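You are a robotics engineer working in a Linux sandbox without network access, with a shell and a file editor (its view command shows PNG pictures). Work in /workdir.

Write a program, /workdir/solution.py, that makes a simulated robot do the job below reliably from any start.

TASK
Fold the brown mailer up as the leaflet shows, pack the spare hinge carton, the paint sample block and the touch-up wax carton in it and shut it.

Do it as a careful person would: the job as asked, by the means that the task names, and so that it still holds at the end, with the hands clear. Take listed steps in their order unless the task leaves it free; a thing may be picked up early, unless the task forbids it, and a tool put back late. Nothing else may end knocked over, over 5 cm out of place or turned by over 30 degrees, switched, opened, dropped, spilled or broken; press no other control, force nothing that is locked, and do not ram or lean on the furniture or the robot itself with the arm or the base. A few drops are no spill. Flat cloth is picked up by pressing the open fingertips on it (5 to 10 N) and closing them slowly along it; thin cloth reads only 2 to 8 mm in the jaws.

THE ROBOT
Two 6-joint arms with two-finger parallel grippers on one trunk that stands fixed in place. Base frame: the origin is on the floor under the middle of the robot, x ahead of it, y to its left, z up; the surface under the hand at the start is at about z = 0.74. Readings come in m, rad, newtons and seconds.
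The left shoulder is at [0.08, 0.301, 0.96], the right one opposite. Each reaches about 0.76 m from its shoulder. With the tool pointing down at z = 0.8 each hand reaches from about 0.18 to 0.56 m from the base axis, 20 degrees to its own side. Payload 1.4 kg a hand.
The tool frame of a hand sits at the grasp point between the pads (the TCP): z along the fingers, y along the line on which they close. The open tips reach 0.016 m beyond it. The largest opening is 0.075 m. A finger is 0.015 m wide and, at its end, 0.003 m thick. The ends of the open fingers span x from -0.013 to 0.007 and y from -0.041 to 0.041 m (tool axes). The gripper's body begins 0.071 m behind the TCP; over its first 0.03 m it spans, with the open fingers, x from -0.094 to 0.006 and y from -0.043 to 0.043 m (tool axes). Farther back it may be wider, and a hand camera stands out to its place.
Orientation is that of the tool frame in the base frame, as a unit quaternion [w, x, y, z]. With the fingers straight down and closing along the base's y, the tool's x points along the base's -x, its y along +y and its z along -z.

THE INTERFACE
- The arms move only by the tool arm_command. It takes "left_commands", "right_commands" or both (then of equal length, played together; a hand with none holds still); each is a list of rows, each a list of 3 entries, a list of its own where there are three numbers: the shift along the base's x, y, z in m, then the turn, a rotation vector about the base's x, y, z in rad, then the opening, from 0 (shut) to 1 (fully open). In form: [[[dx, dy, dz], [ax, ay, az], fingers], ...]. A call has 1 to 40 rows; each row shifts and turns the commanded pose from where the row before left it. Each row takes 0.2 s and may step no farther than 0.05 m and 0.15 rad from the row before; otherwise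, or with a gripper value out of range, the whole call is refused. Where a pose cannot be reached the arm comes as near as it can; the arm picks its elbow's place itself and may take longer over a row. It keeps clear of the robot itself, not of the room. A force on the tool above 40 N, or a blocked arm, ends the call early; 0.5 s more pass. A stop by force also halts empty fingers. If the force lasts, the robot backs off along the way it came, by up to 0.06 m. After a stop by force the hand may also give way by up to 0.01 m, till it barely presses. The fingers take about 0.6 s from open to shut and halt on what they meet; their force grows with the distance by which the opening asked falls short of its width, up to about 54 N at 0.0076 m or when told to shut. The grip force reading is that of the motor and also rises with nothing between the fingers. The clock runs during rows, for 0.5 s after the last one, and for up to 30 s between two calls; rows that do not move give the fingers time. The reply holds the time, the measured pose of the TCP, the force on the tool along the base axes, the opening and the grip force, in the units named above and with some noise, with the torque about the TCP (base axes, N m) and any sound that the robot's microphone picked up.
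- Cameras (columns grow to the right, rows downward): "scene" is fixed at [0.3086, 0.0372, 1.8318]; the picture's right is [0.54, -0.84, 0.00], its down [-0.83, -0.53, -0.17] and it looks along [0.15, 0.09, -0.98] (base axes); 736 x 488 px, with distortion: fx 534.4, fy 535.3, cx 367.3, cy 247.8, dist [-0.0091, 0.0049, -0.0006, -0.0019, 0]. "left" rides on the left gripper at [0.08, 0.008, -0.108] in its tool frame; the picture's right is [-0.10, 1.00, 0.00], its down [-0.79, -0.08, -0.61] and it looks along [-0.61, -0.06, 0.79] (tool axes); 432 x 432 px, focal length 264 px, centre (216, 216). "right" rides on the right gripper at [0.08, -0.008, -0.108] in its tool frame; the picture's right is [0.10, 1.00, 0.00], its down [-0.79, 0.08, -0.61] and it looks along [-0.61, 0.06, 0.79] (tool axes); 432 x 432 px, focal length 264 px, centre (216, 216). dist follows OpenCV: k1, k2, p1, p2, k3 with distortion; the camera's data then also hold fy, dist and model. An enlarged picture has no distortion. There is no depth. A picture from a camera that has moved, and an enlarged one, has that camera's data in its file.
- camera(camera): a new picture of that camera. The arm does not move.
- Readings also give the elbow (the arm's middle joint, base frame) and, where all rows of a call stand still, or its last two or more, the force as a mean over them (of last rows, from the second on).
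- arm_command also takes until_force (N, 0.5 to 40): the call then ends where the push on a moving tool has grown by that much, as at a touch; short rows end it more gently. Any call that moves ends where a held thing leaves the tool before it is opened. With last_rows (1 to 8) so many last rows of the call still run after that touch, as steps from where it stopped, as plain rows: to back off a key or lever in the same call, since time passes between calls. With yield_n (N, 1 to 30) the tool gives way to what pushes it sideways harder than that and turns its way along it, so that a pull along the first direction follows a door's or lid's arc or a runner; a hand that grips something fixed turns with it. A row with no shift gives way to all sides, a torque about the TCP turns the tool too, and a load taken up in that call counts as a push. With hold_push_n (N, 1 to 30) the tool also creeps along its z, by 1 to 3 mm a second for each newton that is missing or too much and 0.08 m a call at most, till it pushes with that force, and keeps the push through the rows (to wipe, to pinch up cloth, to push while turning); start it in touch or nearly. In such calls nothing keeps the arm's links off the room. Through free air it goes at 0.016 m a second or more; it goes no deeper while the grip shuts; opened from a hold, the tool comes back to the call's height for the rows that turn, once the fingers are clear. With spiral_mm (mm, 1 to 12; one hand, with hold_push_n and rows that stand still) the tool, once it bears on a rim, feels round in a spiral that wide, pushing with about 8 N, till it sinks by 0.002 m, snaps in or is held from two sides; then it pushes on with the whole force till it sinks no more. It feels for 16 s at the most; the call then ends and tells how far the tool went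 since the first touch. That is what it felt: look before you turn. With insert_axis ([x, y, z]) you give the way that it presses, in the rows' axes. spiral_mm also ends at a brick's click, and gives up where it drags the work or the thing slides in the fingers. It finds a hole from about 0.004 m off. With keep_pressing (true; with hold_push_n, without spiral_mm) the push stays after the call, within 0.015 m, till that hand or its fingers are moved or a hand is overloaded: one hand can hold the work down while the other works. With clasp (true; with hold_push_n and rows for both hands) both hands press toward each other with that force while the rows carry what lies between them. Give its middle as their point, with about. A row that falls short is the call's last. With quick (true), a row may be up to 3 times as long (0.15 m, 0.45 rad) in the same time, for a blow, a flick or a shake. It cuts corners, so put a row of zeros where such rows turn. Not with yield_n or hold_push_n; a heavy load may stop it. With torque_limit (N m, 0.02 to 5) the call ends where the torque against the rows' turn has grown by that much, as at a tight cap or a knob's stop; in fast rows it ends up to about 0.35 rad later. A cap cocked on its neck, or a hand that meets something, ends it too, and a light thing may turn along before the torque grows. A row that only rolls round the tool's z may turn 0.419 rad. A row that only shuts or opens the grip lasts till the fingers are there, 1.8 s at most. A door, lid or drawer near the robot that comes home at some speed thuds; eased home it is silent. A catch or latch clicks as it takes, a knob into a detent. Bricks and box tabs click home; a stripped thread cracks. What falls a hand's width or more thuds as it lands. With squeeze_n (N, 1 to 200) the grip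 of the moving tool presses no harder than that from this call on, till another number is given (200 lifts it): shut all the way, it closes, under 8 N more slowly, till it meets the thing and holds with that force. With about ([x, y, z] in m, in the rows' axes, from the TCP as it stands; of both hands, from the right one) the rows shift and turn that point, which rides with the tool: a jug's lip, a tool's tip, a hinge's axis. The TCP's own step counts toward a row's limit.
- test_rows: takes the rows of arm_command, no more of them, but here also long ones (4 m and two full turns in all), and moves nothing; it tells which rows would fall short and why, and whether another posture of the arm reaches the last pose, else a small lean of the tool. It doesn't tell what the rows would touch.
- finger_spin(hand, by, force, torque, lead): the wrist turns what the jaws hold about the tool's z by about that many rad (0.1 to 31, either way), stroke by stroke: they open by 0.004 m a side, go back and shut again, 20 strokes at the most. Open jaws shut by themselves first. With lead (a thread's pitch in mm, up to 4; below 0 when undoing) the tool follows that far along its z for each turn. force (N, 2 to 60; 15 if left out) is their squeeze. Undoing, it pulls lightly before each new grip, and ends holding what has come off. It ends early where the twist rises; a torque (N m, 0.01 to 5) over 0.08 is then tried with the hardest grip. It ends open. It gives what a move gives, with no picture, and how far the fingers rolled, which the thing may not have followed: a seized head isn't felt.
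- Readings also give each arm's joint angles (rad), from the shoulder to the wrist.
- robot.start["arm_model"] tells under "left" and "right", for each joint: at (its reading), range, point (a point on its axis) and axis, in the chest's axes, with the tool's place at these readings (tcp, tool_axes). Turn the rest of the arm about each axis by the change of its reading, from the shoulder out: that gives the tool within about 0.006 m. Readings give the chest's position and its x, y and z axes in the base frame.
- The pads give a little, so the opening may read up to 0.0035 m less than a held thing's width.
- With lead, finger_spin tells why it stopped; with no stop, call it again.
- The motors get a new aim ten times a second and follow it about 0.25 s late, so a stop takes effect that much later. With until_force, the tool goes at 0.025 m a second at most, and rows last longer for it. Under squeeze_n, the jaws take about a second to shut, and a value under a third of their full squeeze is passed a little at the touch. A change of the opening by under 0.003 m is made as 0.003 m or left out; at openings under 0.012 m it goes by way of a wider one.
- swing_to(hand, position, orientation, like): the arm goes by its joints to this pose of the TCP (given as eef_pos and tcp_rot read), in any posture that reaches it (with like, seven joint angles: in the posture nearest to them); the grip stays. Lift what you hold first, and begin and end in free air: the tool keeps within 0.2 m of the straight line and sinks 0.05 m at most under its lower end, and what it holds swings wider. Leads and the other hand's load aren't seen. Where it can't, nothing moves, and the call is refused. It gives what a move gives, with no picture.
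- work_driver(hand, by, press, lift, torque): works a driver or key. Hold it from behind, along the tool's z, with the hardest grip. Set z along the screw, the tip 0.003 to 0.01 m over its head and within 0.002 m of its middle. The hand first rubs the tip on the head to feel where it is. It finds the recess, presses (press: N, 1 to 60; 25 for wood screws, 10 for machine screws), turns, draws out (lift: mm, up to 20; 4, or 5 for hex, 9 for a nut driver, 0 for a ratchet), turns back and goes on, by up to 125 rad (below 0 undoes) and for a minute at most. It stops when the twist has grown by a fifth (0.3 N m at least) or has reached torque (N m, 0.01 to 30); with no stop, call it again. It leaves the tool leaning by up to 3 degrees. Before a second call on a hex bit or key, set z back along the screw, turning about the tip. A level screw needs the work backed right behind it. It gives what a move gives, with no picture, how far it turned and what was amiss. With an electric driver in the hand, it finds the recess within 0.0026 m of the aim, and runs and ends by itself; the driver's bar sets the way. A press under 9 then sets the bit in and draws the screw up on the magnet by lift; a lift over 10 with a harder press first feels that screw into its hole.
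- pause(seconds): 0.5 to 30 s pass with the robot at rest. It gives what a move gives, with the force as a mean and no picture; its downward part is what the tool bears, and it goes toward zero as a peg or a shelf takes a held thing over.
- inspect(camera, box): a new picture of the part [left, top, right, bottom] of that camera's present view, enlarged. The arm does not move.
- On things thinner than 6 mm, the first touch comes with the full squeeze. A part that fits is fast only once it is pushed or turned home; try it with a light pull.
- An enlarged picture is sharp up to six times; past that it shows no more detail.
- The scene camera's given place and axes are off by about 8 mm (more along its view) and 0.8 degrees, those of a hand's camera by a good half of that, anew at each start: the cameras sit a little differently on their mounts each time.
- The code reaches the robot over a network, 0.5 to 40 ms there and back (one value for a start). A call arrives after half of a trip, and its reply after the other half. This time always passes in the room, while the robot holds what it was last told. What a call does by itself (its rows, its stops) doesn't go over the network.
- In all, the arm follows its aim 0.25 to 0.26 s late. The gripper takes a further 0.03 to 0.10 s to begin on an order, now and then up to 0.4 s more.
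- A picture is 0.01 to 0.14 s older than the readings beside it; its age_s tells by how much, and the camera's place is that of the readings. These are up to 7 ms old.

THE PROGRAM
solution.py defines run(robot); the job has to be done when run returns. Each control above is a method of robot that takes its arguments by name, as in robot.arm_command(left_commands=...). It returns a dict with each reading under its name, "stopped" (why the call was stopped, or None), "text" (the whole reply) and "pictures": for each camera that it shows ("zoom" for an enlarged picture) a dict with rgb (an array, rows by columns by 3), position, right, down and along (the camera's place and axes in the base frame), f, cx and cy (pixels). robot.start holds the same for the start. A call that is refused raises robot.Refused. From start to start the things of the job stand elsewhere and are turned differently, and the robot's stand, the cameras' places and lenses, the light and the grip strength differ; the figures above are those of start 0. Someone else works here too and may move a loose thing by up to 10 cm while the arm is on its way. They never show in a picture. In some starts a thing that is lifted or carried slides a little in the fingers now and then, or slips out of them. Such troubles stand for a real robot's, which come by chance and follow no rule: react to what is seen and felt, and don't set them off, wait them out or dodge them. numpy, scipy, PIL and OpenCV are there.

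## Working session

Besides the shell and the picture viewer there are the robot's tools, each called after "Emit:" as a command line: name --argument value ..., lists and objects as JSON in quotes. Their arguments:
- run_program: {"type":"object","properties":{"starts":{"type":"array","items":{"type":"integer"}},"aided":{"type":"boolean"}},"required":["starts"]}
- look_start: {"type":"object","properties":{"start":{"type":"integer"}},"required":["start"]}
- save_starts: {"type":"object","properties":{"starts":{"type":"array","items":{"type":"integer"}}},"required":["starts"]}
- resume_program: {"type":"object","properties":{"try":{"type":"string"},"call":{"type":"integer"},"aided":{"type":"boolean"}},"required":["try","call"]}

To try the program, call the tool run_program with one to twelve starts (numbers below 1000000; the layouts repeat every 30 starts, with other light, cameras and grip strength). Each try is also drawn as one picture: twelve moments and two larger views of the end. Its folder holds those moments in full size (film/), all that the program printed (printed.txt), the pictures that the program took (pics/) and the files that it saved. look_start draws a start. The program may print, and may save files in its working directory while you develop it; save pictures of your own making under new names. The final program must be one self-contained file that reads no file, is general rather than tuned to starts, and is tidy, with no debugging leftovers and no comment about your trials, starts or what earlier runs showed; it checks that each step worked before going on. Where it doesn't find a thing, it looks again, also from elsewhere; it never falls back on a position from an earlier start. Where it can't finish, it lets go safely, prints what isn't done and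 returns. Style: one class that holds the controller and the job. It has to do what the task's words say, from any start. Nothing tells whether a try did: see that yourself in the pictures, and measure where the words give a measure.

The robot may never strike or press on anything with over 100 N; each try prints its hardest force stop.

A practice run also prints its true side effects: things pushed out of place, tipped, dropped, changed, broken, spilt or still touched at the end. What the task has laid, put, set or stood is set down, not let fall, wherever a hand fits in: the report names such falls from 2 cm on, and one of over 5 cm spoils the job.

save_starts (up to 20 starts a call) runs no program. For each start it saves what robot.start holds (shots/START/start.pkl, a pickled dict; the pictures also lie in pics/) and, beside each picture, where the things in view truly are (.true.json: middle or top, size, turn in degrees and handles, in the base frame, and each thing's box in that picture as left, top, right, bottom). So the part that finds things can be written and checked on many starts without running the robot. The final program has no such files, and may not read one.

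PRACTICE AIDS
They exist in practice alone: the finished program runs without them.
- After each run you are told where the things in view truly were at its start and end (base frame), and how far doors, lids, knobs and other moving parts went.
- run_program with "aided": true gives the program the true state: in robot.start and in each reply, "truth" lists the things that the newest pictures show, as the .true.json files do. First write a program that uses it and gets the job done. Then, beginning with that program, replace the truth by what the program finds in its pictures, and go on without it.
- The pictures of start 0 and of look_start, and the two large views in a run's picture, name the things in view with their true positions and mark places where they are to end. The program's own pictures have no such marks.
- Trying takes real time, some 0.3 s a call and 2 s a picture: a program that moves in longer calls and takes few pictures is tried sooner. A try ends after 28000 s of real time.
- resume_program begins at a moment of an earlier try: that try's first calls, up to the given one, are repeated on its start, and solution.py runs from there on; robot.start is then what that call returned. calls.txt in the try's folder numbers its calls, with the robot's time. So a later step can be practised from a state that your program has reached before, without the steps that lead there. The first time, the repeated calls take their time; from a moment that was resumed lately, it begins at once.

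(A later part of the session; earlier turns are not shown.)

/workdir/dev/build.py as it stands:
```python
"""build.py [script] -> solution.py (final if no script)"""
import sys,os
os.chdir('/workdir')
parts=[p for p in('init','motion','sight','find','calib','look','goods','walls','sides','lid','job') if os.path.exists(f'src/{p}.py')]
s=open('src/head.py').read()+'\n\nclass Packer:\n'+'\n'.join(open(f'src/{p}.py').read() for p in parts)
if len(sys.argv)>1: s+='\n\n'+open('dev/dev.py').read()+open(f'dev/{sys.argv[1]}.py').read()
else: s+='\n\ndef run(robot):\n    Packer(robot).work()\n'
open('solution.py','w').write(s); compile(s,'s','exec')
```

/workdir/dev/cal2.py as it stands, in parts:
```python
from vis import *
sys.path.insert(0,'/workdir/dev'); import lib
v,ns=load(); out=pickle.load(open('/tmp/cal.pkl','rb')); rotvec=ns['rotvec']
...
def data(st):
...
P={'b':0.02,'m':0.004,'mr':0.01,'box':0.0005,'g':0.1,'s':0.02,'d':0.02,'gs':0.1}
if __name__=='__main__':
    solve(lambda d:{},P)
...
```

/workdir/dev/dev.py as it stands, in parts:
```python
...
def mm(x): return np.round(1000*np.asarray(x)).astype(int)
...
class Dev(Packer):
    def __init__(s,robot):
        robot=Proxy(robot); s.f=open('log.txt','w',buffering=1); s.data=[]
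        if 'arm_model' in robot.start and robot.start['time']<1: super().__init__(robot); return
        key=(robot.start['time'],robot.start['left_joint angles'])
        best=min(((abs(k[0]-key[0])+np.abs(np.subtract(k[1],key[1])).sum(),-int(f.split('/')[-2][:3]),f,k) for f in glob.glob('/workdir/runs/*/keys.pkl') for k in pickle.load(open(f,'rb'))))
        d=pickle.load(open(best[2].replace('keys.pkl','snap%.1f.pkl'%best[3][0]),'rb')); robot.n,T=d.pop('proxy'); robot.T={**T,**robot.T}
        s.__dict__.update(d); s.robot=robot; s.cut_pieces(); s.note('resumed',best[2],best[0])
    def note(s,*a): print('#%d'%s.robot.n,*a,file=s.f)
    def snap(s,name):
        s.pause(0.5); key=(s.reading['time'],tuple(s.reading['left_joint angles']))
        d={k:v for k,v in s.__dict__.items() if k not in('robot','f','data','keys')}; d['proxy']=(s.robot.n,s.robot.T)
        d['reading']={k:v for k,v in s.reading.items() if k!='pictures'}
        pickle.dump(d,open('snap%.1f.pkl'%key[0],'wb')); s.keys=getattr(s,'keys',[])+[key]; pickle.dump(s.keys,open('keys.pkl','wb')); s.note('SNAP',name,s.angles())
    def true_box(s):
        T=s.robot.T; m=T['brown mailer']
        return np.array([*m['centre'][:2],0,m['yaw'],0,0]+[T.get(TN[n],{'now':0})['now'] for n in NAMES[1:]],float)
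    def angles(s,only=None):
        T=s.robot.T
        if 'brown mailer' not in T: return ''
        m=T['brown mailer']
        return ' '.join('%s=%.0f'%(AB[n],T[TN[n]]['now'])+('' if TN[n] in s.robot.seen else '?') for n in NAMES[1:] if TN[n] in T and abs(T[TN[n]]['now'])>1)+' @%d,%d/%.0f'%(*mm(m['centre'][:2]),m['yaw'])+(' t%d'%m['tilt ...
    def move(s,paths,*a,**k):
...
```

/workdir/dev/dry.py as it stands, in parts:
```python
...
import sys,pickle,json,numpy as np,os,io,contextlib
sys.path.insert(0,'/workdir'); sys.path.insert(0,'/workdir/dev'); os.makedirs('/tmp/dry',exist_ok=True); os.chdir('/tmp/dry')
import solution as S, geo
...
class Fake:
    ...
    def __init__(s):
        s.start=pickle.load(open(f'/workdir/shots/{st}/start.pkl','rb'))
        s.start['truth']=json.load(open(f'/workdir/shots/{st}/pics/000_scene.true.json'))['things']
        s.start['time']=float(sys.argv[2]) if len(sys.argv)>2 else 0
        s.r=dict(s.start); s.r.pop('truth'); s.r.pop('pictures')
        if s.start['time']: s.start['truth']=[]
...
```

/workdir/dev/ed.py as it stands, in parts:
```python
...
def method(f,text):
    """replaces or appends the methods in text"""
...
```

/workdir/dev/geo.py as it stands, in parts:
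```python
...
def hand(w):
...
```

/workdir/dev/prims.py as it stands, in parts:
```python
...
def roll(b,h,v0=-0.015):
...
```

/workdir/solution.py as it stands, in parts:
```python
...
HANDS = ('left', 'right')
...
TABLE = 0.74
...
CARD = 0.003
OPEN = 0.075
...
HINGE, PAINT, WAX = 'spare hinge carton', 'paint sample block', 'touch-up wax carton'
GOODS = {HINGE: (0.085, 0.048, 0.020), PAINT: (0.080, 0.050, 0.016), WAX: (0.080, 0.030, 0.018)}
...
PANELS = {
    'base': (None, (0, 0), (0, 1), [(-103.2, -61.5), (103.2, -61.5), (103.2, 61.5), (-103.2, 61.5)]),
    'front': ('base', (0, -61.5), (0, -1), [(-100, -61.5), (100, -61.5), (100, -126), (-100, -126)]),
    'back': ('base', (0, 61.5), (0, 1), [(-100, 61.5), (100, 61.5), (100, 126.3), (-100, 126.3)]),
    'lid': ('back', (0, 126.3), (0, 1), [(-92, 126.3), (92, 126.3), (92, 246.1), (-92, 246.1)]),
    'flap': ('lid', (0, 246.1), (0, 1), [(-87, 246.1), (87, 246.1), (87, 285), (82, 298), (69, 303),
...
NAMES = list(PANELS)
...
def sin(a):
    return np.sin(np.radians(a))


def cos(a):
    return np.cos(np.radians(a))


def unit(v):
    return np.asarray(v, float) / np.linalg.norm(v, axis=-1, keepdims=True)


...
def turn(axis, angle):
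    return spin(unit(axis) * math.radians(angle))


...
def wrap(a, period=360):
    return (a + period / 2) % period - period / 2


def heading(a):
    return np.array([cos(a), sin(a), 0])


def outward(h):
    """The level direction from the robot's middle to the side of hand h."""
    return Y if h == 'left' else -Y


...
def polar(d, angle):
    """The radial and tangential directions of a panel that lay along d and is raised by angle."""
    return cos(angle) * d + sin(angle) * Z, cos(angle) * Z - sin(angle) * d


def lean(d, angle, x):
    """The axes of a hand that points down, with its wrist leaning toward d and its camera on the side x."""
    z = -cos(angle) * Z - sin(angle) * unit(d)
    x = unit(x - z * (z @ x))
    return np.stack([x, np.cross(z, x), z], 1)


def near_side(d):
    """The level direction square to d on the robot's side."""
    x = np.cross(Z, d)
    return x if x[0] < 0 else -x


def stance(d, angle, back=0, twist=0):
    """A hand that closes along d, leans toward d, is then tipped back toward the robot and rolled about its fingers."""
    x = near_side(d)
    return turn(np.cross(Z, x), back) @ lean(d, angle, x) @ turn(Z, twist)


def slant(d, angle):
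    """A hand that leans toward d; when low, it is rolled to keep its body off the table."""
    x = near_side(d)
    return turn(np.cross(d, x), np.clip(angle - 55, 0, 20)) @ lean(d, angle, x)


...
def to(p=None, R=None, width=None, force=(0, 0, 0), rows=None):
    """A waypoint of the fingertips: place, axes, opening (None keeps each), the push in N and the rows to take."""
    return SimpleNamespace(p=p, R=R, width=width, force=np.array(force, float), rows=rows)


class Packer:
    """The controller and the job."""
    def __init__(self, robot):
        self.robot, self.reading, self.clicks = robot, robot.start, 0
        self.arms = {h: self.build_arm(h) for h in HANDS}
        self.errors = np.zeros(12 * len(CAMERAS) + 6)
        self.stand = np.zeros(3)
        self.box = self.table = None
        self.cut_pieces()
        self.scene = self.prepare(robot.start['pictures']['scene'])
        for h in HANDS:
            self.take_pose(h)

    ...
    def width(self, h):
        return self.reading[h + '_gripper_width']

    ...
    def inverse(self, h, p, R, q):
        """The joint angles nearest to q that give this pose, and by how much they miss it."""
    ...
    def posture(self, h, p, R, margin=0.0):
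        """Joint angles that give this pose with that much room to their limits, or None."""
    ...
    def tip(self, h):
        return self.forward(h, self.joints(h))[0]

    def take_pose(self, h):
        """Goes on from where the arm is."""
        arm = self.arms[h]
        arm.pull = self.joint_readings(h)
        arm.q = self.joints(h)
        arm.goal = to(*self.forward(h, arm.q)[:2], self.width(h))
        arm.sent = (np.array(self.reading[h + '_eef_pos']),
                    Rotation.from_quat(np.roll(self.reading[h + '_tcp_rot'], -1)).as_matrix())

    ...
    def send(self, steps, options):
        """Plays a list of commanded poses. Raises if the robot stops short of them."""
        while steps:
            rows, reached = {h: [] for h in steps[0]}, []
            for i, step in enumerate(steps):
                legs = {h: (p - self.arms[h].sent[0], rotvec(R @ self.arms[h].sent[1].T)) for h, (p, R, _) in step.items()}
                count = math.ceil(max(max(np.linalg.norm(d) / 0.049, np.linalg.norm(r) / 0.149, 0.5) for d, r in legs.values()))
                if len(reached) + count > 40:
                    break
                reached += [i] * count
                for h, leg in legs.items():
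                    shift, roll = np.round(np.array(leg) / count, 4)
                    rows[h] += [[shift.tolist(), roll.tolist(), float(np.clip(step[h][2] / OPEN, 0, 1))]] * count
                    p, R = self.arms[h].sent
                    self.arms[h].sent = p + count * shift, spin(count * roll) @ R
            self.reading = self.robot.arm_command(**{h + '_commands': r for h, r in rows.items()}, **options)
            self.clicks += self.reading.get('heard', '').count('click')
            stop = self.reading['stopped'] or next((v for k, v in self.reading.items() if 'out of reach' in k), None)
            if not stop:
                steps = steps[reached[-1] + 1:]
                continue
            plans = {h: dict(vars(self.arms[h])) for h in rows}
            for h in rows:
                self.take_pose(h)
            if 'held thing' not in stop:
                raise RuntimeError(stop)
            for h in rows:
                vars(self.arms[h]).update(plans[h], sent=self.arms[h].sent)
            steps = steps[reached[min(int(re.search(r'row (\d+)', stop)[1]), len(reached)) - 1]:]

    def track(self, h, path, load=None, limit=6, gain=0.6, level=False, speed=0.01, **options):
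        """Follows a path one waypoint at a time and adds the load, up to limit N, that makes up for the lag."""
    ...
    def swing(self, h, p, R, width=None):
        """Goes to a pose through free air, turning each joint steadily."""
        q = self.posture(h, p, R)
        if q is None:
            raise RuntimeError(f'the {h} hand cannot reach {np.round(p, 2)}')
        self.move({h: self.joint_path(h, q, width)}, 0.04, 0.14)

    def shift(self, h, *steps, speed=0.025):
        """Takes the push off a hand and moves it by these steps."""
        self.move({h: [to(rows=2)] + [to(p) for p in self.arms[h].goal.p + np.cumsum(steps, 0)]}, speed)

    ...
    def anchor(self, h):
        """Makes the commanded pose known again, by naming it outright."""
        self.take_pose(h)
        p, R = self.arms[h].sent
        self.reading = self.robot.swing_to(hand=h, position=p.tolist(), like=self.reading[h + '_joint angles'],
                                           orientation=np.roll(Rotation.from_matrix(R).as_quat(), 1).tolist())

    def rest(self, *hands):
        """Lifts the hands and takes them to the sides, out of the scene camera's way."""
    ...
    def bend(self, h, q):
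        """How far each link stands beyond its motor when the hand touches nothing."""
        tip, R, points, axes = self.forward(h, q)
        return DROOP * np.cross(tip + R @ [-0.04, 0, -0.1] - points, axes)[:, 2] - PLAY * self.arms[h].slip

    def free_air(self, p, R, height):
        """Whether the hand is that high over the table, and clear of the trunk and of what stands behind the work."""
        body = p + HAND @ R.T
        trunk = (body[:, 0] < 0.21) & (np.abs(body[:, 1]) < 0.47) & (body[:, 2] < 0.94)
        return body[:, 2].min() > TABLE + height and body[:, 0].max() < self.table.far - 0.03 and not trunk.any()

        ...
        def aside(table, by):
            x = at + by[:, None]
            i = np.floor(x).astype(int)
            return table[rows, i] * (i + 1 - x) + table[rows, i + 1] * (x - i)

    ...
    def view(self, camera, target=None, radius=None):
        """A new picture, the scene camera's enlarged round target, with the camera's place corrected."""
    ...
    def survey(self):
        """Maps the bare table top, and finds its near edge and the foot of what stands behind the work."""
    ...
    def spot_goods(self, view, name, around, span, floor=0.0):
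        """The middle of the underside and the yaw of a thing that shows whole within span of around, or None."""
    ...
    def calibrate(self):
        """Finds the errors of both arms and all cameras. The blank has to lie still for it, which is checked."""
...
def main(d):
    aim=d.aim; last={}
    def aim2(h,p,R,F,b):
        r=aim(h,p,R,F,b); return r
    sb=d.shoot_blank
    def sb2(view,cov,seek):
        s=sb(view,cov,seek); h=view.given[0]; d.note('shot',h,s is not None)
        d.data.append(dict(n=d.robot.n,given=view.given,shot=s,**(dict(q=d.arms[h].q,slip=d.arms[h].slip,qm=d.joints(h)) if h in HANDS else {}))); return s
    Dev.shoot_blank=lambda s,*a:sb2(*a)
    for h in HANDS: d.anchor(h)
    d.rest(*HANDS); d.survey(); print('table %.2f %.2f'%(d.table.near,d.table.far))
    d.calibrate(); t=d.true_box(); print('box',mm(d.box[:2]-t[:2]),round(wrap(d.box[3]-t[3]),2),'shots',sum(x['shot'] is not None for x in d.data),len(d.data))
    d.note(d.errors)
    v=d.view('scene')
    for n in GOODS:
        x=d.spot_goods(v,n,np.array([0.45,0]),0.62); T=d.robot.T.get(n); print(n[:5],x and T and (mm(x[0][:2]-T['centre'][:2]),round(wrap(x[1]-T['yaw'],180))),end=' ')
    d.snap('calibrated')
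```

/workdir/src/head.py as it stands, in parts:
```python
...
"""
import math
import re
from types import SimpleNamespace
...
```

```bash
cd /workdir; cat > src/look.py <<'EOF'
    # ---- Keeping track of the mailer ----

    def place(self, u, v, z):
        """A point of the mailer frame in the base frame."""
        return np.r_[self.box[:2], TABLE + z] + u * heading(self.box[3]) + v * heading(self.box[3] + 90)

    def frame(self, h):
        """The mailer's u and v, the sign of u on the side of hand h when the lid is farthest away, and place."""
        return heading(self.box[3]), heading(self.box[3] + 90), -1 if h == 'left' else 1, self.place

    def fold(self, name):
        return self.box[5 + NAMES.index(name)]

    def expect(self, name, angle, doubt):
        """Notes where a panel should now stand, for the next look to begin from."""
        self.box[5 + NAMES.index(name)], self.doubt[5 + NAMES.index(name)] = angle, doubt

    def look(self):
        pass
EOF
cat > src/goods.py <<'EOF'
    # ---- Handling the things to pack ----

    def seek_goods(self, name):
        """Looks all over the table for a thing: with the scene camera, then with the hands' cameras."""
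        self.rest(*HANDS)
        whole = self.view('scene')
        for y in (0.35, -0.35, 0):
            found = self.spot_goods(whole, name, np.array([0.45, y]), 0.36)
            found = found and self.spot_goods(self.view('scene', found[0], 0.12), name, found[0], 0.03)
            if found:
                return found
        for h in HANDS[::-1] if name == WAX else HANDS:
            for x, y, facing in ((0.3, 0.45, 10), (0.36, 0.33, 70), (0.45, 0.33, 60), (0.33, 0.25, 0), (0.42, 0.25, 110)):
                ahead = cos(facing) * X + sin(facing) * outward(h)
                p = x * X + y * outward(h) + (TABLE + 0.19) * Z
                self.swing(h, p, lean(X, 0, -ahead), OPEN)
                found = self.spot_goods(self.view(h), name, p + 0.05 * ahead, 0.22)
                if found:
                    return found
            self.rest(h)
        raise RuntimeError(f'the {name} is not found')

    def grasps(self, h, place, yaw, leans=(18,)):
        """The poses in which hand h can take a thing across its width, a little off its middle."""
        shoulder = self.arms[h].points[0]
        for angle in leans:
            for x in sorted((heading(yaw), -heading(yaw)), key=lambda x: x @ (place - shoulder)):
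                p, R = place + 0.015 * x + 0.006 * Z, lean(x, angle, x)
                if self.free_air(p, R, 0) and all(self.posture(h, p + z * Z, R, 0.03) is not None for z in (0, 0.09)):
                    yield p, R

    def pull(self, h, name):
        """Drags a thing that lies too near or too far to be grasped, with the fingertips on its top."""
        (place, yaw), rng = self.goods[name], np.random.default_rng(0)
        step = 0.07 * unit(0.42 * (X + outward(h)) + TABLE * Z - place)
        for angle in np.linspace(0, 50, 1500):
            R = lean(heading(rng.uniform(0, 360)), angle, heading(rng.uniform(0, 360)))
            p = place + rng.uniform(-0.025, 0.025) * heading(yaw) + GOODS[name][2] * Z
            if p[0] > 0.225 and self.free_air(p, R, 0.01) and all(
                    self.posture(h, p + d, R, 0.05) is not None for d in (0.06 * Z, 0, step, step + 0.06 * Z)):
                break
        else:
            raise RuntimeError(f'the {name} is out of reach')
        self.swing(h, p + 0.06 * Z, R, 0)
        self.press(h, p, R, -3 * Z)
        self.move({h: [to(force=1.5 * unit(step) - 3 * Z, rows=2), to(p + step, force=1.5 * unit(step) - 3 * Z)]}, 0.01, wait=2)
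        self.shift(h, 0.06 * Z)

    def pick(self, name, leans):
        """Grasps a thing where it is seen to lie. Returns the hand."""
        for _ in range(6):
            place, yaw = self.goods[name] = self.goods.get(name) or self.seek_goods(name)
            h = 'left' if place[1] > 0 else 'right'
            p, R = next(self.grasps(h, place, yaw, leans), (None, None))
            if p is None:
                return None
            self.swing(h, p + 0.09 * Z, R, OPEN)
            load = self.track(h, [to(rows=2)])
            seen = self.goods[name] = self.spot_goods(self.view(h), name, place, 0.12)
            if not seen or np.linalg.norm(seen[0] - place) > 0.012 or abs(wrap(seen[1] - yaw, 180)) > 8:
                continue
            Q = turn(Z, wrap(seen[1] - yaw, 180))
            p, R = seen[0] + Q @ (p - place), Q @ R
            load = self.track(h, [to(p + 0.035 * Z, R)], load, speed=0.02)
            self.move({h: [to(p, force=load), to(width=0, force=load, rows=6)]}, 0.012, wait=3, squeeze_n=8)
            if self.holds(h, name):
                return h
            self.goods[name] = None
            self.move({h: [to(width=OPEN, rows=4), to(p + 0.09 * Z)]})
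        raise RuntimeError(f'the {name} could not be grasped')

    def holds(self, h, name):
        return abs(self.width(h) - GOODS[name][1] + 0.001) < 0.005

    def parking(self, h, name):
        """Free places at the table's side where a thing can be grasped again, the best first, each with its yaw."""
        taken = [found[0] for n, found in self.goods.items() if found and n != name]
        spots = []
        for x in np.arange(0.28, 0.53, 0.02):
            for y in (0.45, 0.47, 0.49):
                place = x * X + y * outward(h) + TABLE * Z
                room = self.table.room[np.argmin(np.abs(self.table.y - place[1])), np.argmin(np.abs(self.table.x - x))]
                ray = place - self.arms[h].points[0]
                if room > 0.05 and all(np.linalg.norm(place - p) > 0.11 for p in taken):
                    spots.append((abs(x - self.goods[name][0][0]) - 10 * min(room, 0.08), place, math.degrees(math.atan2(ray[1], ray[0]))))
        return [s[1:] for s in sorted(spots, key=lambda s: s[0])]

    def parked(self, name):
        """Whether a thing lies out of the mailer's way, where it can be grasped for packing."""
        place, yaw = self.goods[name] = self.goods.get(name) or self.seek_goods(name)
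        return abs(place[1]) > 0.425 and any(self.grasps('left' if place[1] > 0 else 'right', place, yaw))

    def park(self, name):
        """Sets a thing aside."""
        h = self.pick(name, (18, 8, 28, 0, 36, -10))
        if h is None:
            self.pull('left' if self.goods[name][0][1] > 0 else 'right', name)
            self.goods[name] = None
            return
        place, yaw = self.goods[name]
        grip = self.arms[h].goal
        for spot, spot_yaw in self.parking(h, name):
            angle = wrap(spot_yaw - yaw, 180)
            for angle in (angle, angle - 180 * np.sign(angle)):
                path = [to(place + k * (spot - place) + turn(Z, k * angle) @ (grip.p - place) + 0.027 * Z, turn(Z, k * angle) @ grip.R)
                        for k in np.linspace(0, 1, 9)]
                if self.reachable(h, path + [to(path[-1].p + 0.06 * Z, path[-1].R)]) and any(self.grasps(h, spot, spot_yaw)):
                    self.goods[name] = None
                    self.move({h: path}, 0.02)
                    self.set_down(h, name, path[-1].p - 0.027 * Z)
                    self.shift(h, 0.085 * Z)
                    self.goods[name] = self.spot_goods(self.view(h), name, spot, 0.05)
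                    return
        self.move({h: [to(width=OPEN, rows=4), to(grip.p + 0.09 * Z)]})
        self.pull(h, name)
        self.goods[name] = None

    def set_down(self, h, name, p):
        """Lowers the held thing till the fingertips are at p and lets go."""
        load = self.track(h, [to(p + 0.012 * Z)], speed=0.02)
        self.move({h: [to(p, force=load - Z), to(width=GOODS[name][1] + 0.009, force=load - Z, rows=4)]}, 0.008, wait=1)
EOF
cat > src/walls.py <<'EOF'
    # ---- Raising the front and back walls; the lid lies to the left ----

    def slide_blank(self, x, y, yaw):
        """Slides the flat blank toward this pose under the tips of both hands, turning it by 60 degrees at most."""
        angle, start = np.clip(wrap(yaw - self.box[3]), -60, 60), self.place(0, 0.03, CARD)
        goal = np.array([x, y, start[2]]) + 0.03 * heading(yaw + 90)
        outline = np.array([self.place(u / 1000, v / 1000, 0) - start for panel in PANELS.values() for u, v in panel[3]])
        points = []
        for k in np.linspace(0, 1, 8):
            middle = start + k * (goal - start)
            if k:
                middle[0] = min(middle[0], self.table.far - 0.012 - (outline @ turn(Z, k * angle)[0]).max())
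            points.append([middle + 0.11 * turn(Z, (k - 0.5) * angle) @ outward(h) for h in HANDS])
        paths = {}
        for h, line in zip(HANDS, np.swapaxes(points, 0, 1)):
            R = stance(outward(h), 25, np.clip(150 * (line[:, 0].mean() - 0.38), 0, 25))
            self.swing(h, line[0] + 0.07 * Z, R, 0)
            paths[h] = [to(line[0], force=-2 * Z), to(force=-5 * Z, rows=2)]
            paths[h] += [to(b, force=2 * unit(b - a) - 5 * Z) for a, b in zip(line, line[1:])]
            paths[h] += [to(force=paths[h][-1].force, rows=3), to(rows=3), to(line[-1] + 0.08 * Z)]
        self.move(paths, 0.015)
        self.box[3] += angle
        self.box[:2] = (middle - 0.03 * heading(self.box[3] + 90))[:2]
        self.doubt[[0, 1, 3]] = 0.012, 0.012, 6
        self.rest(*HANDS)

    def pry_lid(self):
        """Presses on the flap's edge, edge-on, and lifts it by friction, so that the lid stays off the table."""
        h, (_, V, _, P) = 'left', self.frame('left')
        self.swing('right', P(0, -0.02, 0.08), slant(-V, 35), 0)
        self.press('right', P(0, -0.02, CARD), slant(-V, 35), 2 * V - 18 * Z)
        x, length = near_side(V), 0.1767
        R = turn(np.cross(x, V), -12) @ turn(np.cross(x, Z), -15) @ lean(V, 12, x)
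        hinge = P(-0.02, 0.1263, 0) - R @ [0.004, OPEN / 2 * np.sign(R[:, 1] @ V), 0]
        self.swing(h, hinge + (length + 0.018) * V + 0.05 * Z, R, OPEN)
        self.move({h: [to(hinge + (length + 0.016) * V), to(force=-3 * Z, rows=3)]}, 0.012, wait=3)
        hinge[2] = self.tip(h)[2]
        edge = hinge + length * V
        self.move({h: [to(edge, force=-2.5 * Z - 3 * V, rows=4), to(force=-2.5 * Z - 9 * V, rows=4),
                       to(force=-2.5 * Z - 9 * V, rows=2), to(edge + 0.002 * Z, force=-9 * V, rows=2)]})
        path = []
        for angle in np.linspace(0, 40, 10)[1:]:
            r, t = polar(V, angle)
            path.append(to(hinge + 0.004 * Z + length * r, force=1.7 * min(1, angle / 18) * t - 9 * r))
        self.move({h: path}, 0.003, wait=1)
        self.move({h: [to(rows=4), to(path[-1].p + 0.02 * V), to(path[-1].p + 0.076 * V + 0.01 * Z)]}, 0.02)
        self.expect('lid', 8, 5)

    def slip_under(self, h, edge, d, depth):
        """Slides the fingertips along the table under a raised edge that faces d."""
        self.move({h: to(edge + 0.02 * d + 0.04 * Z, slant(d, 55), 0)}, 0.04, 0.14)
        self.move({h: [to(edge + 0.02 * d + CARD * Z), to(force=-2 * Z, rows=2),
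                       to(edge - depth * d + CARD * Z, force=-2 * Z - 1.5 * d)]}, 0.01, wait=1)

    def sweep(self, h, hinge, d, path, torque, push=0, speed=0.012):
        """Turns a panel with the fingertips behind it, along a path of (angle, radius, the hand's lean)."""
        points = []
        for a, b in zip(path, path[1:]):
            for angle, radius, tilt in np.linspace(a, b, int(abs(b[0] - a[0]) // 12) + 3)[1:]:
                r, t = polar(d, angle)
                force = torque / radius * min(1, angle / 18)
                rub = push + 0.8 * force * (b[1] < a[1] - 0.01)
                points.append(to(hinge + radius * r - 0.004 * t, slant(d, tilt), 0, force * t - rub * r))
        self.move({h: points}, speed, wait=2)

    def bend_back(self):
        """Gets under the lid and gives the back wall a first bend. The right hand holds the base."""
        h, (_, V, _, P) = 'left', self.frame('left')
        self.slip_under(h, P(0, 0.303, 0), V, 0.013)
        self.sweep(h, P(0, 0.0615, CARD / 2), V, [(2, 0.228, 55), (22, 0.225, 76), (22, 0.13, 78)], 0.15)
        self.sweep(h, P(0, 0.0615, CARD / 2), V, [(22, 0.13, 78), (46, 0.13, 72)], 0.33)
        self.move({h: [to(P(0, 0.22, 0.055), slant(V, 76)), to(P(0, 0.33, 0.05)), to(P(0, 0.33, 0.15), slant(V, 15))]}, 0.03)
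        self.shift('right', 0.05 * Z, -0.16 * V, speed=0.03)
        self.expect('back', 20, 6)

    def fold_walls(self):
        """Overfolds the front and back walls so that they spring back to upright."""
        (_, V, _, P), u = self.frame('left'), -0.035
        front, back = P(u, -0.0615, CARD / 2), P(u, 0.0615, CARD / 2)
        self.move({'left': to(P(0, 0.13, 0.14), slant(V, 15), 0)}, 0.03)
        self.press('left', P(0, 0.1, CARD), slant(V, 15), -5 * Z, 0.05)
        self.slip_under('right', P(u, -0.126, 0), -V, 0.013)
        self.shift('left', 0.04 * Z)
        self.press('left', P(u, 0.005, CARD), slant(V, 28), -22 * Z)
        self.sweep('right', front, -V, [(5, 0.052, 55), (45, 0.052, 55)], 0.33, 2, 0.008)
        self.sweep('right', front, -V, [(45, 0.052, 55), (90, 0.05, 55), (120, 0.05, 60)], 0.33, 0, 0.008)
        self.sweep('right', front, -V, [(120, 0.05, 60), (143, 0.05, 65)], 0.45, 0, 0.008)
        self.shift('left', 0.04 * Z)
        self.move({'left': [to(P(0, 0.13, 0.14)), to(P(0, 0.33, 0.15)), to(P(0, 0.33, 0.05), slant(V, 76))]}, 0.03)
        self.sweep('left', back, V, [(10, 0.26, 76), (22, 0.13, 78)], 0.1)
        self.sweep('left', back, V, [(22, 0.13, 78), (38, 0.12, 78), (65, 0.11, 72), (75, 0.048, 68)], 0.3)
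        self.sweep('left', back, V, [(75, 0.048, 68), (115, 0.05, 55)], 0.33)
        self.sweep('left', back, V, [(115, 0.05, 55), (143, 0.052, 45)], 0.4, 0, 0.008)
        self.move({'left': to(force=-26 * Z - 8 * V, rows=6), 'right': to(R=slant(-V, 55), force=-26 * Z + 8 * V)}, wait=5)
        self.pause(10)
        paths = {}
        for h, hinge, d, radius, tilt in (('left', back, V, 0.05, 45), ('right', front, -V, 0.05, 55)):
            paths[h] = []
            for angle, tilt in np.linspace((138, tilt), (76, 60), 7):
                r, t = polar(d, angle)
                paths[h].append(to(hinge + radius * r - 0.004 * t, slant(d, tilt), 0, 6 * max(0, (angle - 85) / 55) * t, 3))
            paths[h].append(to(hinge + radius * Z + 0.06 * d, rows=4))
        self.move(paths, wait=2)
        for name in ('front', 'back'):
            self.expect(name, 84, 6)
        self.expect('lid', 2, 6)
        for name in NAMES:
            if 'ear' in name:
                self.expect(name, -8, 6)
        self.doubt[[0, 1, 3]] = 0.008, 0.008, 3

    def carry(self, x, y, yaw):
        """Takes the mailer by its front wall and slides it toward this pose, turning it by 55 degrees at most."""
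        h, (U, V, _, P) = 'right', self.frame('right')
        angle, start = np.clip(wrap(yaw - self.box[3]), -55, 55), P(0, 0, 0)
        p, R = P(0.045, -0.066, 0.042), lean(-V, 6, U if self.box[3] < -35 else -U)
        self.swing(h, p + 0.07 * Z, R, OPEN / 2)
        self.move({h: [to(p), to(width=0, rows=6)]}, 0.015, squeeze_n=15)
        self.move({h: [to(start + k * ([x, y, TABLE] - start) + turn(Z, k * angle) @ (p - start), turn(Z, k * angle) @ R)
                       for k in np.linspace(0, 1, 7)[1:]]}, 0.015, 0.08, wait=2)
        self.move({h: [to(width=OPEN / 2, rows=4), to(self.arms[h].goal.p + 0.07 * Z)]}, 0.02)
        self.box[[0, 1, 3]] = x, y, self.box[3] + angle
        self.doubt[[0, 1, 3]] = 0.008, 0.008, 4
EOF
cat > src/job.py <<'EOF'
    # ---- The job ----
EOF
python3 - <<'EOF'
import sys; sys.path.insert(0,'dev'); from ed import *
sub('init',"self.box = self.table = None","self.box = self.table = None\n        self.doubt, self.goods = np.zeros(len(NAMES) + 5), {}")
method('motion','''
    def reachable(self, h, path):
        """Whether the arm can follow these poses from where it is, clear of the trunk."""
        q = self.arms[h].q
        for w in path:
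            q, miss = self.inverse(h, w.p, w.R, q)
            if miss > 0.002 or not self.free_air(w.p, w.R, 0):
                return False
        return True

    def press(self, h, p, R, force, height=0.03):
        """Sets the shut fingertips on p from above and pushes with force."""
        self.move({h: to(p + height * Z, R, 0)}, 0.04, 0.14)
        self.move({h: [to(p), to(force=force, rows=3)]}, 0.015)
''')
EOF
cat >> dev/dev.py <<'EOF'
def _view(s,camera,target=None,radius=None):
    v=Packer.view(s,camera,target,radius); v.n=s.robot.n; v.camera=camera; return v
def mapped(s):
    t=s.true_box(); c0,c1,da=s.gauge; t[:3]=c1+turn(Z,da)@(t[:3]-c0); t[3]=wrap(t[3]+da); return t
def mapped_goods(s,n):
    T=s.robot.T[n]; c0,c1,da=s.gauge; p=c1+turn(Z,da)@(np.r_[T['centre'][:2],0]-c0); return p+TABLE*Z,T['yaw']+da
def set_gauge(s):
    t=s.true_box(); s.gauge=(t[:3].copy(),s.box[:3].copy(),wrap(s.box[3]-t[3]))
def true_look(s,*cams):
    views=[s.view('scene',s.place(0,0.03,0.04),0.28)]+[s.view(h) for h in HANDS]
    t=s.mapped(); s.data.append(dict(n=s.robot.n,views=[{k:getattr(v,k) for k in('n','camera','eye','axes','f','centre')} for v in views],box=s.box.copy(),doubt=s.doubt.copy(),true=t.copy(),tilt=s.robot.T['brown mailer']['tilt'],where=sys._getframe(1).f_code.co_name))
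    s.note('LOOK',mm(t[:2]-s.box[:2]),round(wrap(t[3]-s.box[3]),1),s.angles()); s.box=t; s.doubt[:]=0
Dev.view=_view; Dev.mapped=mapped; Dev.mapped_goods=mapped_goods; Dev.set_gauge=set_gauge; Dev.true_look=true_look
def start_up(d):
    for h in HANDS: d.anchor(h)
    d.rest(*HANDS); d.survey(); d.calibrate(); d.set_gauge(); d.note('gauge',d.gauge,d.table.near,d.table.far); d.snap('calibrated')
def park_all(d):
    for n in GOODS: d.goods[n]=d.seek_goods(n)
    for n in sorted(GOODS,key=lambda n:-abs(d.goods[n][0][1])):
        for _ in range(4):
            if d.parked(n): break
            d.park(n)
        T=d.mapped_goods(n); x=d.goods[n]; d.note('PARKED',n,mm(T[0][:2]),round(T[1]),x and (mm(x[0][:2]-T[0][:2]),round(wrap(x[1]-T[1],180))))
    d.rest(*HANDS); d.look()
def to_A(d):
    x=max(d.table.near+0.11,min(0.43,d.table.far-0.255))
    for _ in range(6):
        if np.linalg.norm(d.box[:2]-[x,-0.07])<0.015 and abs(wrap(d.box[3]))<4: break
        d.slide_blank(x,-0.07,0); d.look()
EOF
cat > dev/n2.py <<'EOF'
def main(d):
    Dev.look=Dev.true_look
    start_up(d); park_all(d); d.snap('parked'); to_A(d); d.snap('A')
    d.pry_lid(); d.look(); d.bend_back(); d.look(); d.snap('bent'); d.fold_walls(); d.look(); d.snap('walls'); print(d.angles())
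    x=max(0.405,d.table.near+0.075)
    d.rest('left'); d.carry(x,-0.02,-90); d.look(); d.carry(x,0,-90); d.rest('right'); d.look(); d.snap('B'); print(d.angles())
EOF
cat > dev/dry2.py <<'EOF'
"""dry2.py start[,start..] : runs solution.py's main on a kinematic fake robot; vision replaced by expectations"""
import sys,pickle,json,numpy as np,os,traceback
sys.path.insert(0,'/workdir'); sys.path.insert(0,'/workdir/dev'); os.makedirs('/tmp/dry',exist_ok=True); os.chdir('/tmp/dry')
import solution as S
from scipy.spatial.transform import Rotation as Rot
class Fake:
    Refused=KeyError
    def __init__(s,st):
        s.start=pickle.load(open(f'/workdir/shots/{st}/start.pkl','rb'))
        s.start['truth']=json.load(open(f'/workdir/shots/{st}/pics/000_scene.true.json'))['things']
        s.r={k:v for k,v in s.start.items() if k not in('truth','pictures')}; s.rows=0
    def arm_command(s,**kw):
        s.r=dict(s.r)
        for h in S.HANDS:
            if h+'_commands' in kw:
                assert 0<len(kw[h+'_commands'])<=40; s.rows+=len(kw[h+'_commands'])
                a=s.d.arms[h]; q=np.zeros(7); q[S.JOINTS]=a.q-a.offset-s.d.bend(h,a.q); a.pull=q[S.JOINTS]; s.r[h+'_joint angles']=list(q); s.r[h+'_gripper_width']=a.goal.width
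                s.r[h+'_eef_pos']=list(a.sent[0]); s.r[h+'_tcp_rot']=list(np.roll(Rot.from_matrix(a.sent[1]).as_quat(),1))
        return s.r
    def camera(s,camera): return dict(pictures={camera:s.start['pictures'][camera]})
    def inspect(s,camera,box): return dict(pictures={'zoom':s.start['pictures'][camera]})
    def pause(s,seconds): return s.r
    def swing_to(s,**k): return s.r
def make(st):
    f=Fake(st); f.d=d=S.Dev(f); return d
def fake_vision(d):
    D=S.Dev; T=d.robot.T
    for n,xy in((S.HINGE,(.45,.4)),(S.PAINT,(.33,.45)),(S.WAX,(.35,-.4))): T.setdefault(n,dict(centre=[*xy,0],yaw=0))
    def cal(s): s.box=s.true_box()
    def spot(s,view,name,around,span,floor=0): return (np.array(around,float),s.yaw0[name]) if span==0.05 else s.now[name]
    d.now={n:(np.r_[T[n]['centre'][:2],S.TABLE],T[n]['yaw']) for n in S.GOODS}
    def setd(s,h,name,p):
        g=s.arms[h].goal; x=S.unit(g.R[:,0]*[1,1,0]); s.now[name]=((p-0.015*x)*[1,1,0]+S.TABLE*S.Z,np.degrees(np.arctan2(x[1],x[0]))); S.Packer.set_down(s,h,name,p)
    def pull(s,h,name):
        S.Packer.pull(s,h,name); p,y=s.now[name]; s.now[name]=(p+0.07*S.unit(0.42*(S.X+S.outward(h))+S.TABLE*S.Z-p),y); print('[pull %s]'%name[:5],end=' ')
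    D.calibrate=cal; D.true_look=D.look=lambda s,*a,**k:None; D.snap=lambda s,n:None; D.holds=lambda s,h,n:True
    D.spot_goods=lambda s,v,n,*a,**k:s.now[n]; D.seek_goods=lambda s,n:(s.rest(*S.HANDS),s.now[n])[1]; D.set_down=setd; D.pull=pull; D.angles=lambda s:''
    d.survey(); d.survey=lambda:None; D.view=lambda s,*a:None
if __name__=='__main__':
    V=S.Dev.view
    for st in (range(30) if sys.argv[1]=='all' else map(int,sys.argv[1].split(','))):
        S.Dev.view=V; d=make(st); fake_vision(d); print(st,end=': ')
        import io,contextlib
        try:
            S.print=lambda *a,**k:None; S.main(d); print('ok',d.robot.r.rows//5,'s',[d.parked(n) for n in S.GOODS].count(False) or '')
        except Exception as e: print(repr(e)[:70],'<'.join(f.name for f in traceback.extract_tb(e.__traceback__)[:1:-1]),'%.2f %.2f'%(d.table.near,d.table.far))
EOF
python3 dev/build.py n2 && time python3 dev/dry2.py all
```

```text
0: [pull paint] [pull paint] [pull paint] [pull paint] [pull spare] [pull spare] [pull spare] [pull spare] ok 397 s 2
1: [pull spare] [pull spare] [pull spare] ok 302 s 
2: ok 247 s 
3: RuntimeError('the spare hinge carton is out of reach') pull<pull<park<park_all 0.22 0.57
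4: [pull paint] [pull paint] [pull paint] [pull paint] RuntimeError('the left hand cannot reach [0.5  0.09 0.88]') aim<move<move<fold_walls 0.40 0.77
5: [pull touch] [pull touch] [pull touch] [pull touch] ok 280 s 
6: [pull paint] [pull paint] ok 279 s 
7: [pull paint] [pull paint] [pull paint] ok 297 s 
8: [pull paint] [pull paint] [pull paint] [pull paint] [pull spare] [pull spare] [pull spare] ok 363 s 1
9: ok 206 s 
10: [pull paint] [pull paint] [pull paint] [pull paint] RuntimeError('the left hand cannot reach [0.3  0.11 0.79]') aim<move<move<sweep<bend_back 0.19 0.55
11: [pull touch] [pull spare] [pull spare] [pull paint] [pull paint] [pull paint] [pull paint] RuntimeError('the left hand cannot reach [0.28 0.12 0.79]') aim<move<move<sweep<bend_back 0.17 0.53
12: [pull paint] [pull paint] [pull spare] [pull spare] [pull spare] RuntimeError('the left hand cannot reach [0.3  0.11 0.79]') aim<move<move<sweep<bend_back 0.19 0.55
13: RuntimeError('the left hand cannot reach [0.31 0.11 0.79]') aim<move<move<sweep<fold_walls 0.24 0.59
14: [pull spare] [pull spare] [pull spare] [pull touch] [pull touch] [pull touch] ok 286 s 
15: ok 252 s 
16: ok 141 s 
17: [pull paint] [pull paint] [pull paint] [pull paint] ok 297 s 1
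18: [pull paint] [pull paint] [pull paint] [pull spare] ok 308 s 
19: [pull spare] [pull touch] [pull touch] [pull paint] [pull paint] [pull paint] RuntimeError('the left hand cannot reach [0.29 0.12 0.79]') aim<move<move<sweep<bend_back 0.18 0.54
20: [pull spare] [pull spare] [pull spare] ok 286 s 
21: [pull touch] [pull touch] [pull paint] [pull paint] [pull paint] [pull paint] ok 298 s 1
22: ok 238 s 
23: [pull spare] [pull spare] [pull spare] [pull spare] ok 325 s 1
24: [pull touch] [pull paint] [pull paint] [pull paint] [pull paint] [pull spare] [pull spare] [pull spare] [pull spare] RuntimeError('the left hand cannot reach [0.29 0.12 0.79]') aim<move<move<sweep<bend_back 0.18 0.54
25: ok 214 s 
26: [pull spare] [pull spare] [pull paint] [pull paint] [pull paint] RuntimeError('the left hand cannot reach [0.51 0.09 0.88]') aim<move<move<fold_walls 0.40 0.76
27: [pull touch] [pull touch] [pull touch] [pull touch] RuntimeError('the spare hinge carton is out of reach') pull<pull<park<park_all 0.21 0.57
28: [pull paint] [pull paint] [pull paint] [pull paint] [pull spare] [pull spare] [pull spare] [pull spare] ok 358 s 2
29: ok 233 s 
real	0m46.165s
user	0m46.048s
sys	0m0.200s
```

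```bash
cd /workdir; python3 - <<'EOF'
import json
print([t['name'] for t in json.load(open('shots/17/pics/000_scene.true.json'))['things']])
for s in (17,19,24,12,11):
    print(s,[ (t['centre'],t['size']) for t in json.load(open(f'shots/{s}/pics/000_scene.true.json'))['things'] if 'leaf' in t['name']], open(f'runs/116_start{s}/printed.txt').read()[:16])
EOF
```

```text
['brown mailer', 'spare hinge carton', 'brown mailer inside', 'paint sample block', 'touch-up wax carton', 'brown mailer left inner wall', 'brown mailer left wall top', 'brown mailer left outer wall']
17 [] table 0.30 0.83

19 [] table 0.18 0.69

24 [] table 0.18 0.66

12 [] table 0.19 0.68

11 [] table 0.17 0.64
```

```bash
cd /workdir; python3 - <<'EOF'
import sys; sys.path.insert(0,'dev'); from ed import *
sub('dev/dry2.py',"d.survey(); d.survey=lambda:None;","d.survey(); t=d.table; t.near=min(t.near,0.35); t.far=t.near+0.48; t.room=np.minimum(0.53-np.abs(t.y)[:,None],np.minimum(t.x-t.near,t.far-t.x)); d.survey=lambda:None;")
EOF
python3 dev/dry2.py all
```

```text
0: ok 224 s 
1: [pull spare] [pull spare] [pull spare] ok 302 s 
2: ok 245 s 
3: ok 191 s 
4: [pull paint] [pull paint] [pull paint] [pull paint] ok 320 s 
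5: ok 227 s 
6: [pull paint] [pull paint] ok 278 s 
7: [pull paint] ok 257 s 
8: ok 216 s 
9: ok 206 s 
10: [pull paint] [pull paint] [pull paint] ok 241 s 
11: ok 193 s 
12: ok 220 s 
13: ok 213 s 
14: [pull spare] ok 199 s 
15: ok 250 s 
16: ok 165 s 
17: [pull paint] [pull paint] [pull paint] [pull paint] ok 296 s 1
18: [pull spare] ok 233 s 
19: [pull spare] RuntimeError('the right hand cannot reach [ 0.45 -0.14  0.85]') swing<carry 0.18 0.66
20: ok 229 s 
21: ok 193 s 
22: ok 239 s 
23: [pull spare] [pull spare] [pull spare] [pull spare] ok 319 s 1
24: [pull paint] ok 264 s 
25: ok 216 s 
26: [pull paint] [pull paint] [pull paint] ok 302 s 
27: [pull spare] ok 218 s 
28: ok 195 s 
29: ok 234 s 
```

```bash
cd /workdir; python3 - <<'EOF'
import sys; sys.path.insert(0,'dev'); from ed import *
method('goods','''
    def parking(self, h, name):
        """Free places at the table's side, the best first, each with a yaw at which a thing can be grasped there."""
        taken = [found[0] for n, found in self.goods.items() if found and n != name]
        spots = []
        for x, y, skew in itertools.product(np.arange(0.28, 0.53, 0.03), (0.45, 0.48), (0, 25, -25, 50, -50)):
            place = x * X + y * outward(h) + TABLE * Z
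            room = self.table.room[np.argmin(np.abs(self.table.y - place[1])), np.argmin(np.abs(self.table.x - x))]
            ray = place - self.arms[h].points[0]
            if room > 0.05 and all(np.linalg.norm(place - p) > 0.11 for p in taken):
                cost = abs(x - self.goods[name][0][0]) + abs(skew) / 300 - 10 * min(room, 0.08)
                spots.append((cost, place, math.degrees(math.atan2(ray[1], ray[0])) + skew))
        return (s[1:] for s in sorted(spots, key=lambda s: s[0]) if any(self.grasps(h, *s[1:])))

    def park(self, name):
        """Sets a thing aside."""
        h = self.pick(name, (18, 8, 28, 0, 36, -10))
        place, yaw = self.goods[name]
        if h:
            grip = self.arms[h].goal
            for (spot, spot_yaw), flip in itertools.product(self.parking(h, name), (0, 180)):
                angle = wrap(spot_yaw - yaw, 180)
                turns = [(k, turn(Z, k * (angle - flip * np.sign(angle)))) for k in np.linspace(0, 1, 9)]
                path = [to(place + k * (spot - place) + Q @ (grip.p - place) + 0.027 * Z, Q @ grip.R) for k, Q in turns]
                if self.reachable(h, path + [to(path[-1].p + 0.06 * Z, path[-1].R)]):
                    self.goods[name] = None
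                    self.move({h: path}, 0.02)
                    self.set_down(h, name, path[-1].p - 0.027 * Z)
                    self.shift(h, 0.085 * Z)
                    self.goods[name] = self.spot_goods(self.view(h), name, spot, 0.05)
                    return
            self.move({h: [to(width=OPEN, rows=4), to(grip.p + 0.09 * Z)]})
        self.pull('left' if place[1] > 0 else 'right', name)
        self.goods[name] = None
''')
sub('head','import math\n','import itertools\nimport math\n')
sub('dev/dry2.py',"print('[pull %s]'%name[:5],end=' ')","print('[pull %s %.2f %.2f %d]'%(name[:5],*p[:2],y),end=' ')")
EOF
python3 dev/build.py n2; python3 dev/dry2.py 1,4,6,7,10,14,17,18,19,23,24,26,27
```

```text
1: [pull spare 0.49 0.23 79] [pull spare 0.47 0.30 79] [pull spare 0.44 0.36 79] ok 302 s 
4: [pull paint 0.64 0.28 97] [pull paint 0.58 0.32 97] [pull paint 0.52 0.36 97] [pull paint 0.46 0.39 97] ok 320 s 
6: ok 242 s 
7: ok 238 s 
10: ok 176 s 
14: [pull spare 0.25 0.33 -33] ok 199 s 
17: [pull paint 0.58 0.30 -12] [pull paint 0.52 0.34 -12] [pull paint 0.47 0.38 -12] [pull paint 0.41 0.42 -12] ok 296 s 1
18: ok 222 s 
19: [pull spare 0.28 0.45 -152] RuntimeError('the right hand cannot reach [ 0.45 -0.14  0.85]') swing<carry 0.18 0.66
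23: [pull spare 0.68 0.29 179] ok 263 s 
24: [pull paint 0.23 0.18 -112] ok 264 s 
26: [pull paint 0.38 0.26 124] [pull paint 0.40 0.33 124] [pull paint 0.41 0.39 124] ok 302 s 
27: [pull spare 0.67 0.31 -165] ok 218 s 
```

```bash
cd /workdir; cat > /tmp/t.py <<'EOF'
import sys; sys.path.insert(0,'/workdir/dev'); from dry2 import *
V=S.Dev.view
for st in (1,4,17,26):
    S.Dev.view=V; d=make(st); fake_vision(d); pk=S.Packer.parking
    def parking(s,h,n):
        l=list(pk(s,h,n)); print(st,n[:5],len(l),d.table.near,{k[:5]:(v[0][:2].round(2),round(v[1])) for k,v in s.goods.items() if v and k!=S.WAX}); return iter(l)
    S.Dev.parking=parking
    S.start_up(d); 
    try: S.park_all(d)
    except Exception as e: print(e)
EOF
python3 /tmp/t.py | grep -v touch | cut -c1-200 | awk '!s[$1]++ || s[$1]<3'
```

```text
1 spare 0 0.295 {'spare': (array([0.49, 0.23]), 79), 'paint': (array([0.46, 0.44]), -178)}
[pull spare 0.49 0.23 79] 1 spare 0 0.295 {'spare': (array([0.47, 0.3 ]), 79), 'paint': (array([0.46, 0.44]), -178)}
[pull spare 0.47 0.30 79] 1 spare 0 0.295 {'spare': (array([0.44, 0.36]), 79), 'paint': (array([0.46, 0.44]), -178)}
17 paint 0 0.3 {'spare': (array([0.46, 0.45]), -159), 'paint': (array([0.58, 0.3 ]), -12)}
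26 paint 0 0.35 {'spare': (array([0.43, 0.45]), -158), 'paint': (array([0.38, 0.26]), 124)}
```

```bash
cd /workdir; python3 - <<'EOF'
import sys; sys.path.insert(0,'dev'); from ed import *
sub('goods','np.arange(0.28, 0.53, 0.03)','np.arange(0.28, 0.62, 0.03)','> 0.11 for p in taken','> 0.1 for p in taken')
EOF
python3 dev/build.py n2; python3 dev/dry2.py 1,4,17,26; cat > /tmp/t.py <<'EOF'
import sys; sys.path.insert(0,'/workdir/dev'); from dry2 import *
d=make(19); fake_vision(d)
try: S.main(d)
except Exception as e: print(e)
print(d.box[:4],d.arms['right'].q,d.arms['right'].limits)
U,V,_,P=d.frame('right'); p=P(0.045,-0.066,0.112)
for r in(1.5,0,-1.5): print(d.inverse('right',p,S.lean(-V,6,-U),np.r_[d.arms['right'].q[:5],r]))
EOF
python3 /tmp/t.py
```

```text
1: ok 239 s 
4: [pull paint 0.64 0.28 97] [pull paint 0.58 0.32 97] ok 289 s 
17: ok 216 s 
26: ok 250 s 
[pull spare 0.28 0.45 -152] 
the right hand cannot reach [ 0.45 -0.14  0.85]
[   0.405   -0.07     0.    -360.   ] [-0.154  0.738  1.982  0.535  0.527 -0.132] [[-2.583 -1.536  0.035 -1.536  0.035 -2.059]
 [ 3.019  2.059  3.054  1.536  3.107  2.059]]
(array([0.322, 0.782, 1.189, 1.138, 1.472, 0.324]), np.float64(2.409730308721058e-05))
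(array([0.322, 0.782, 1.189, 1.137, 1.472, 0.324]), np.float64(6.816974749204047e-06))
(array([0.322, 0.781, 1.19 , 1.137, 1.472, 0.324]), np.float64(5.029469618855326e-05))
```

```bash
cd /workdir; python3 - <<'EOF'
import sys; sys.path.insert(0,'dev'); from ed import *
sub('walls','self.box[3] += angle','self.box[3] = wrap(self.box[3] + angle)')
EOF
python3 dev/build.py n2; python3 dev/dry2.py 19
```

```text
19: [pull spare 0.28 0.45 -152] ok 262 s 
```

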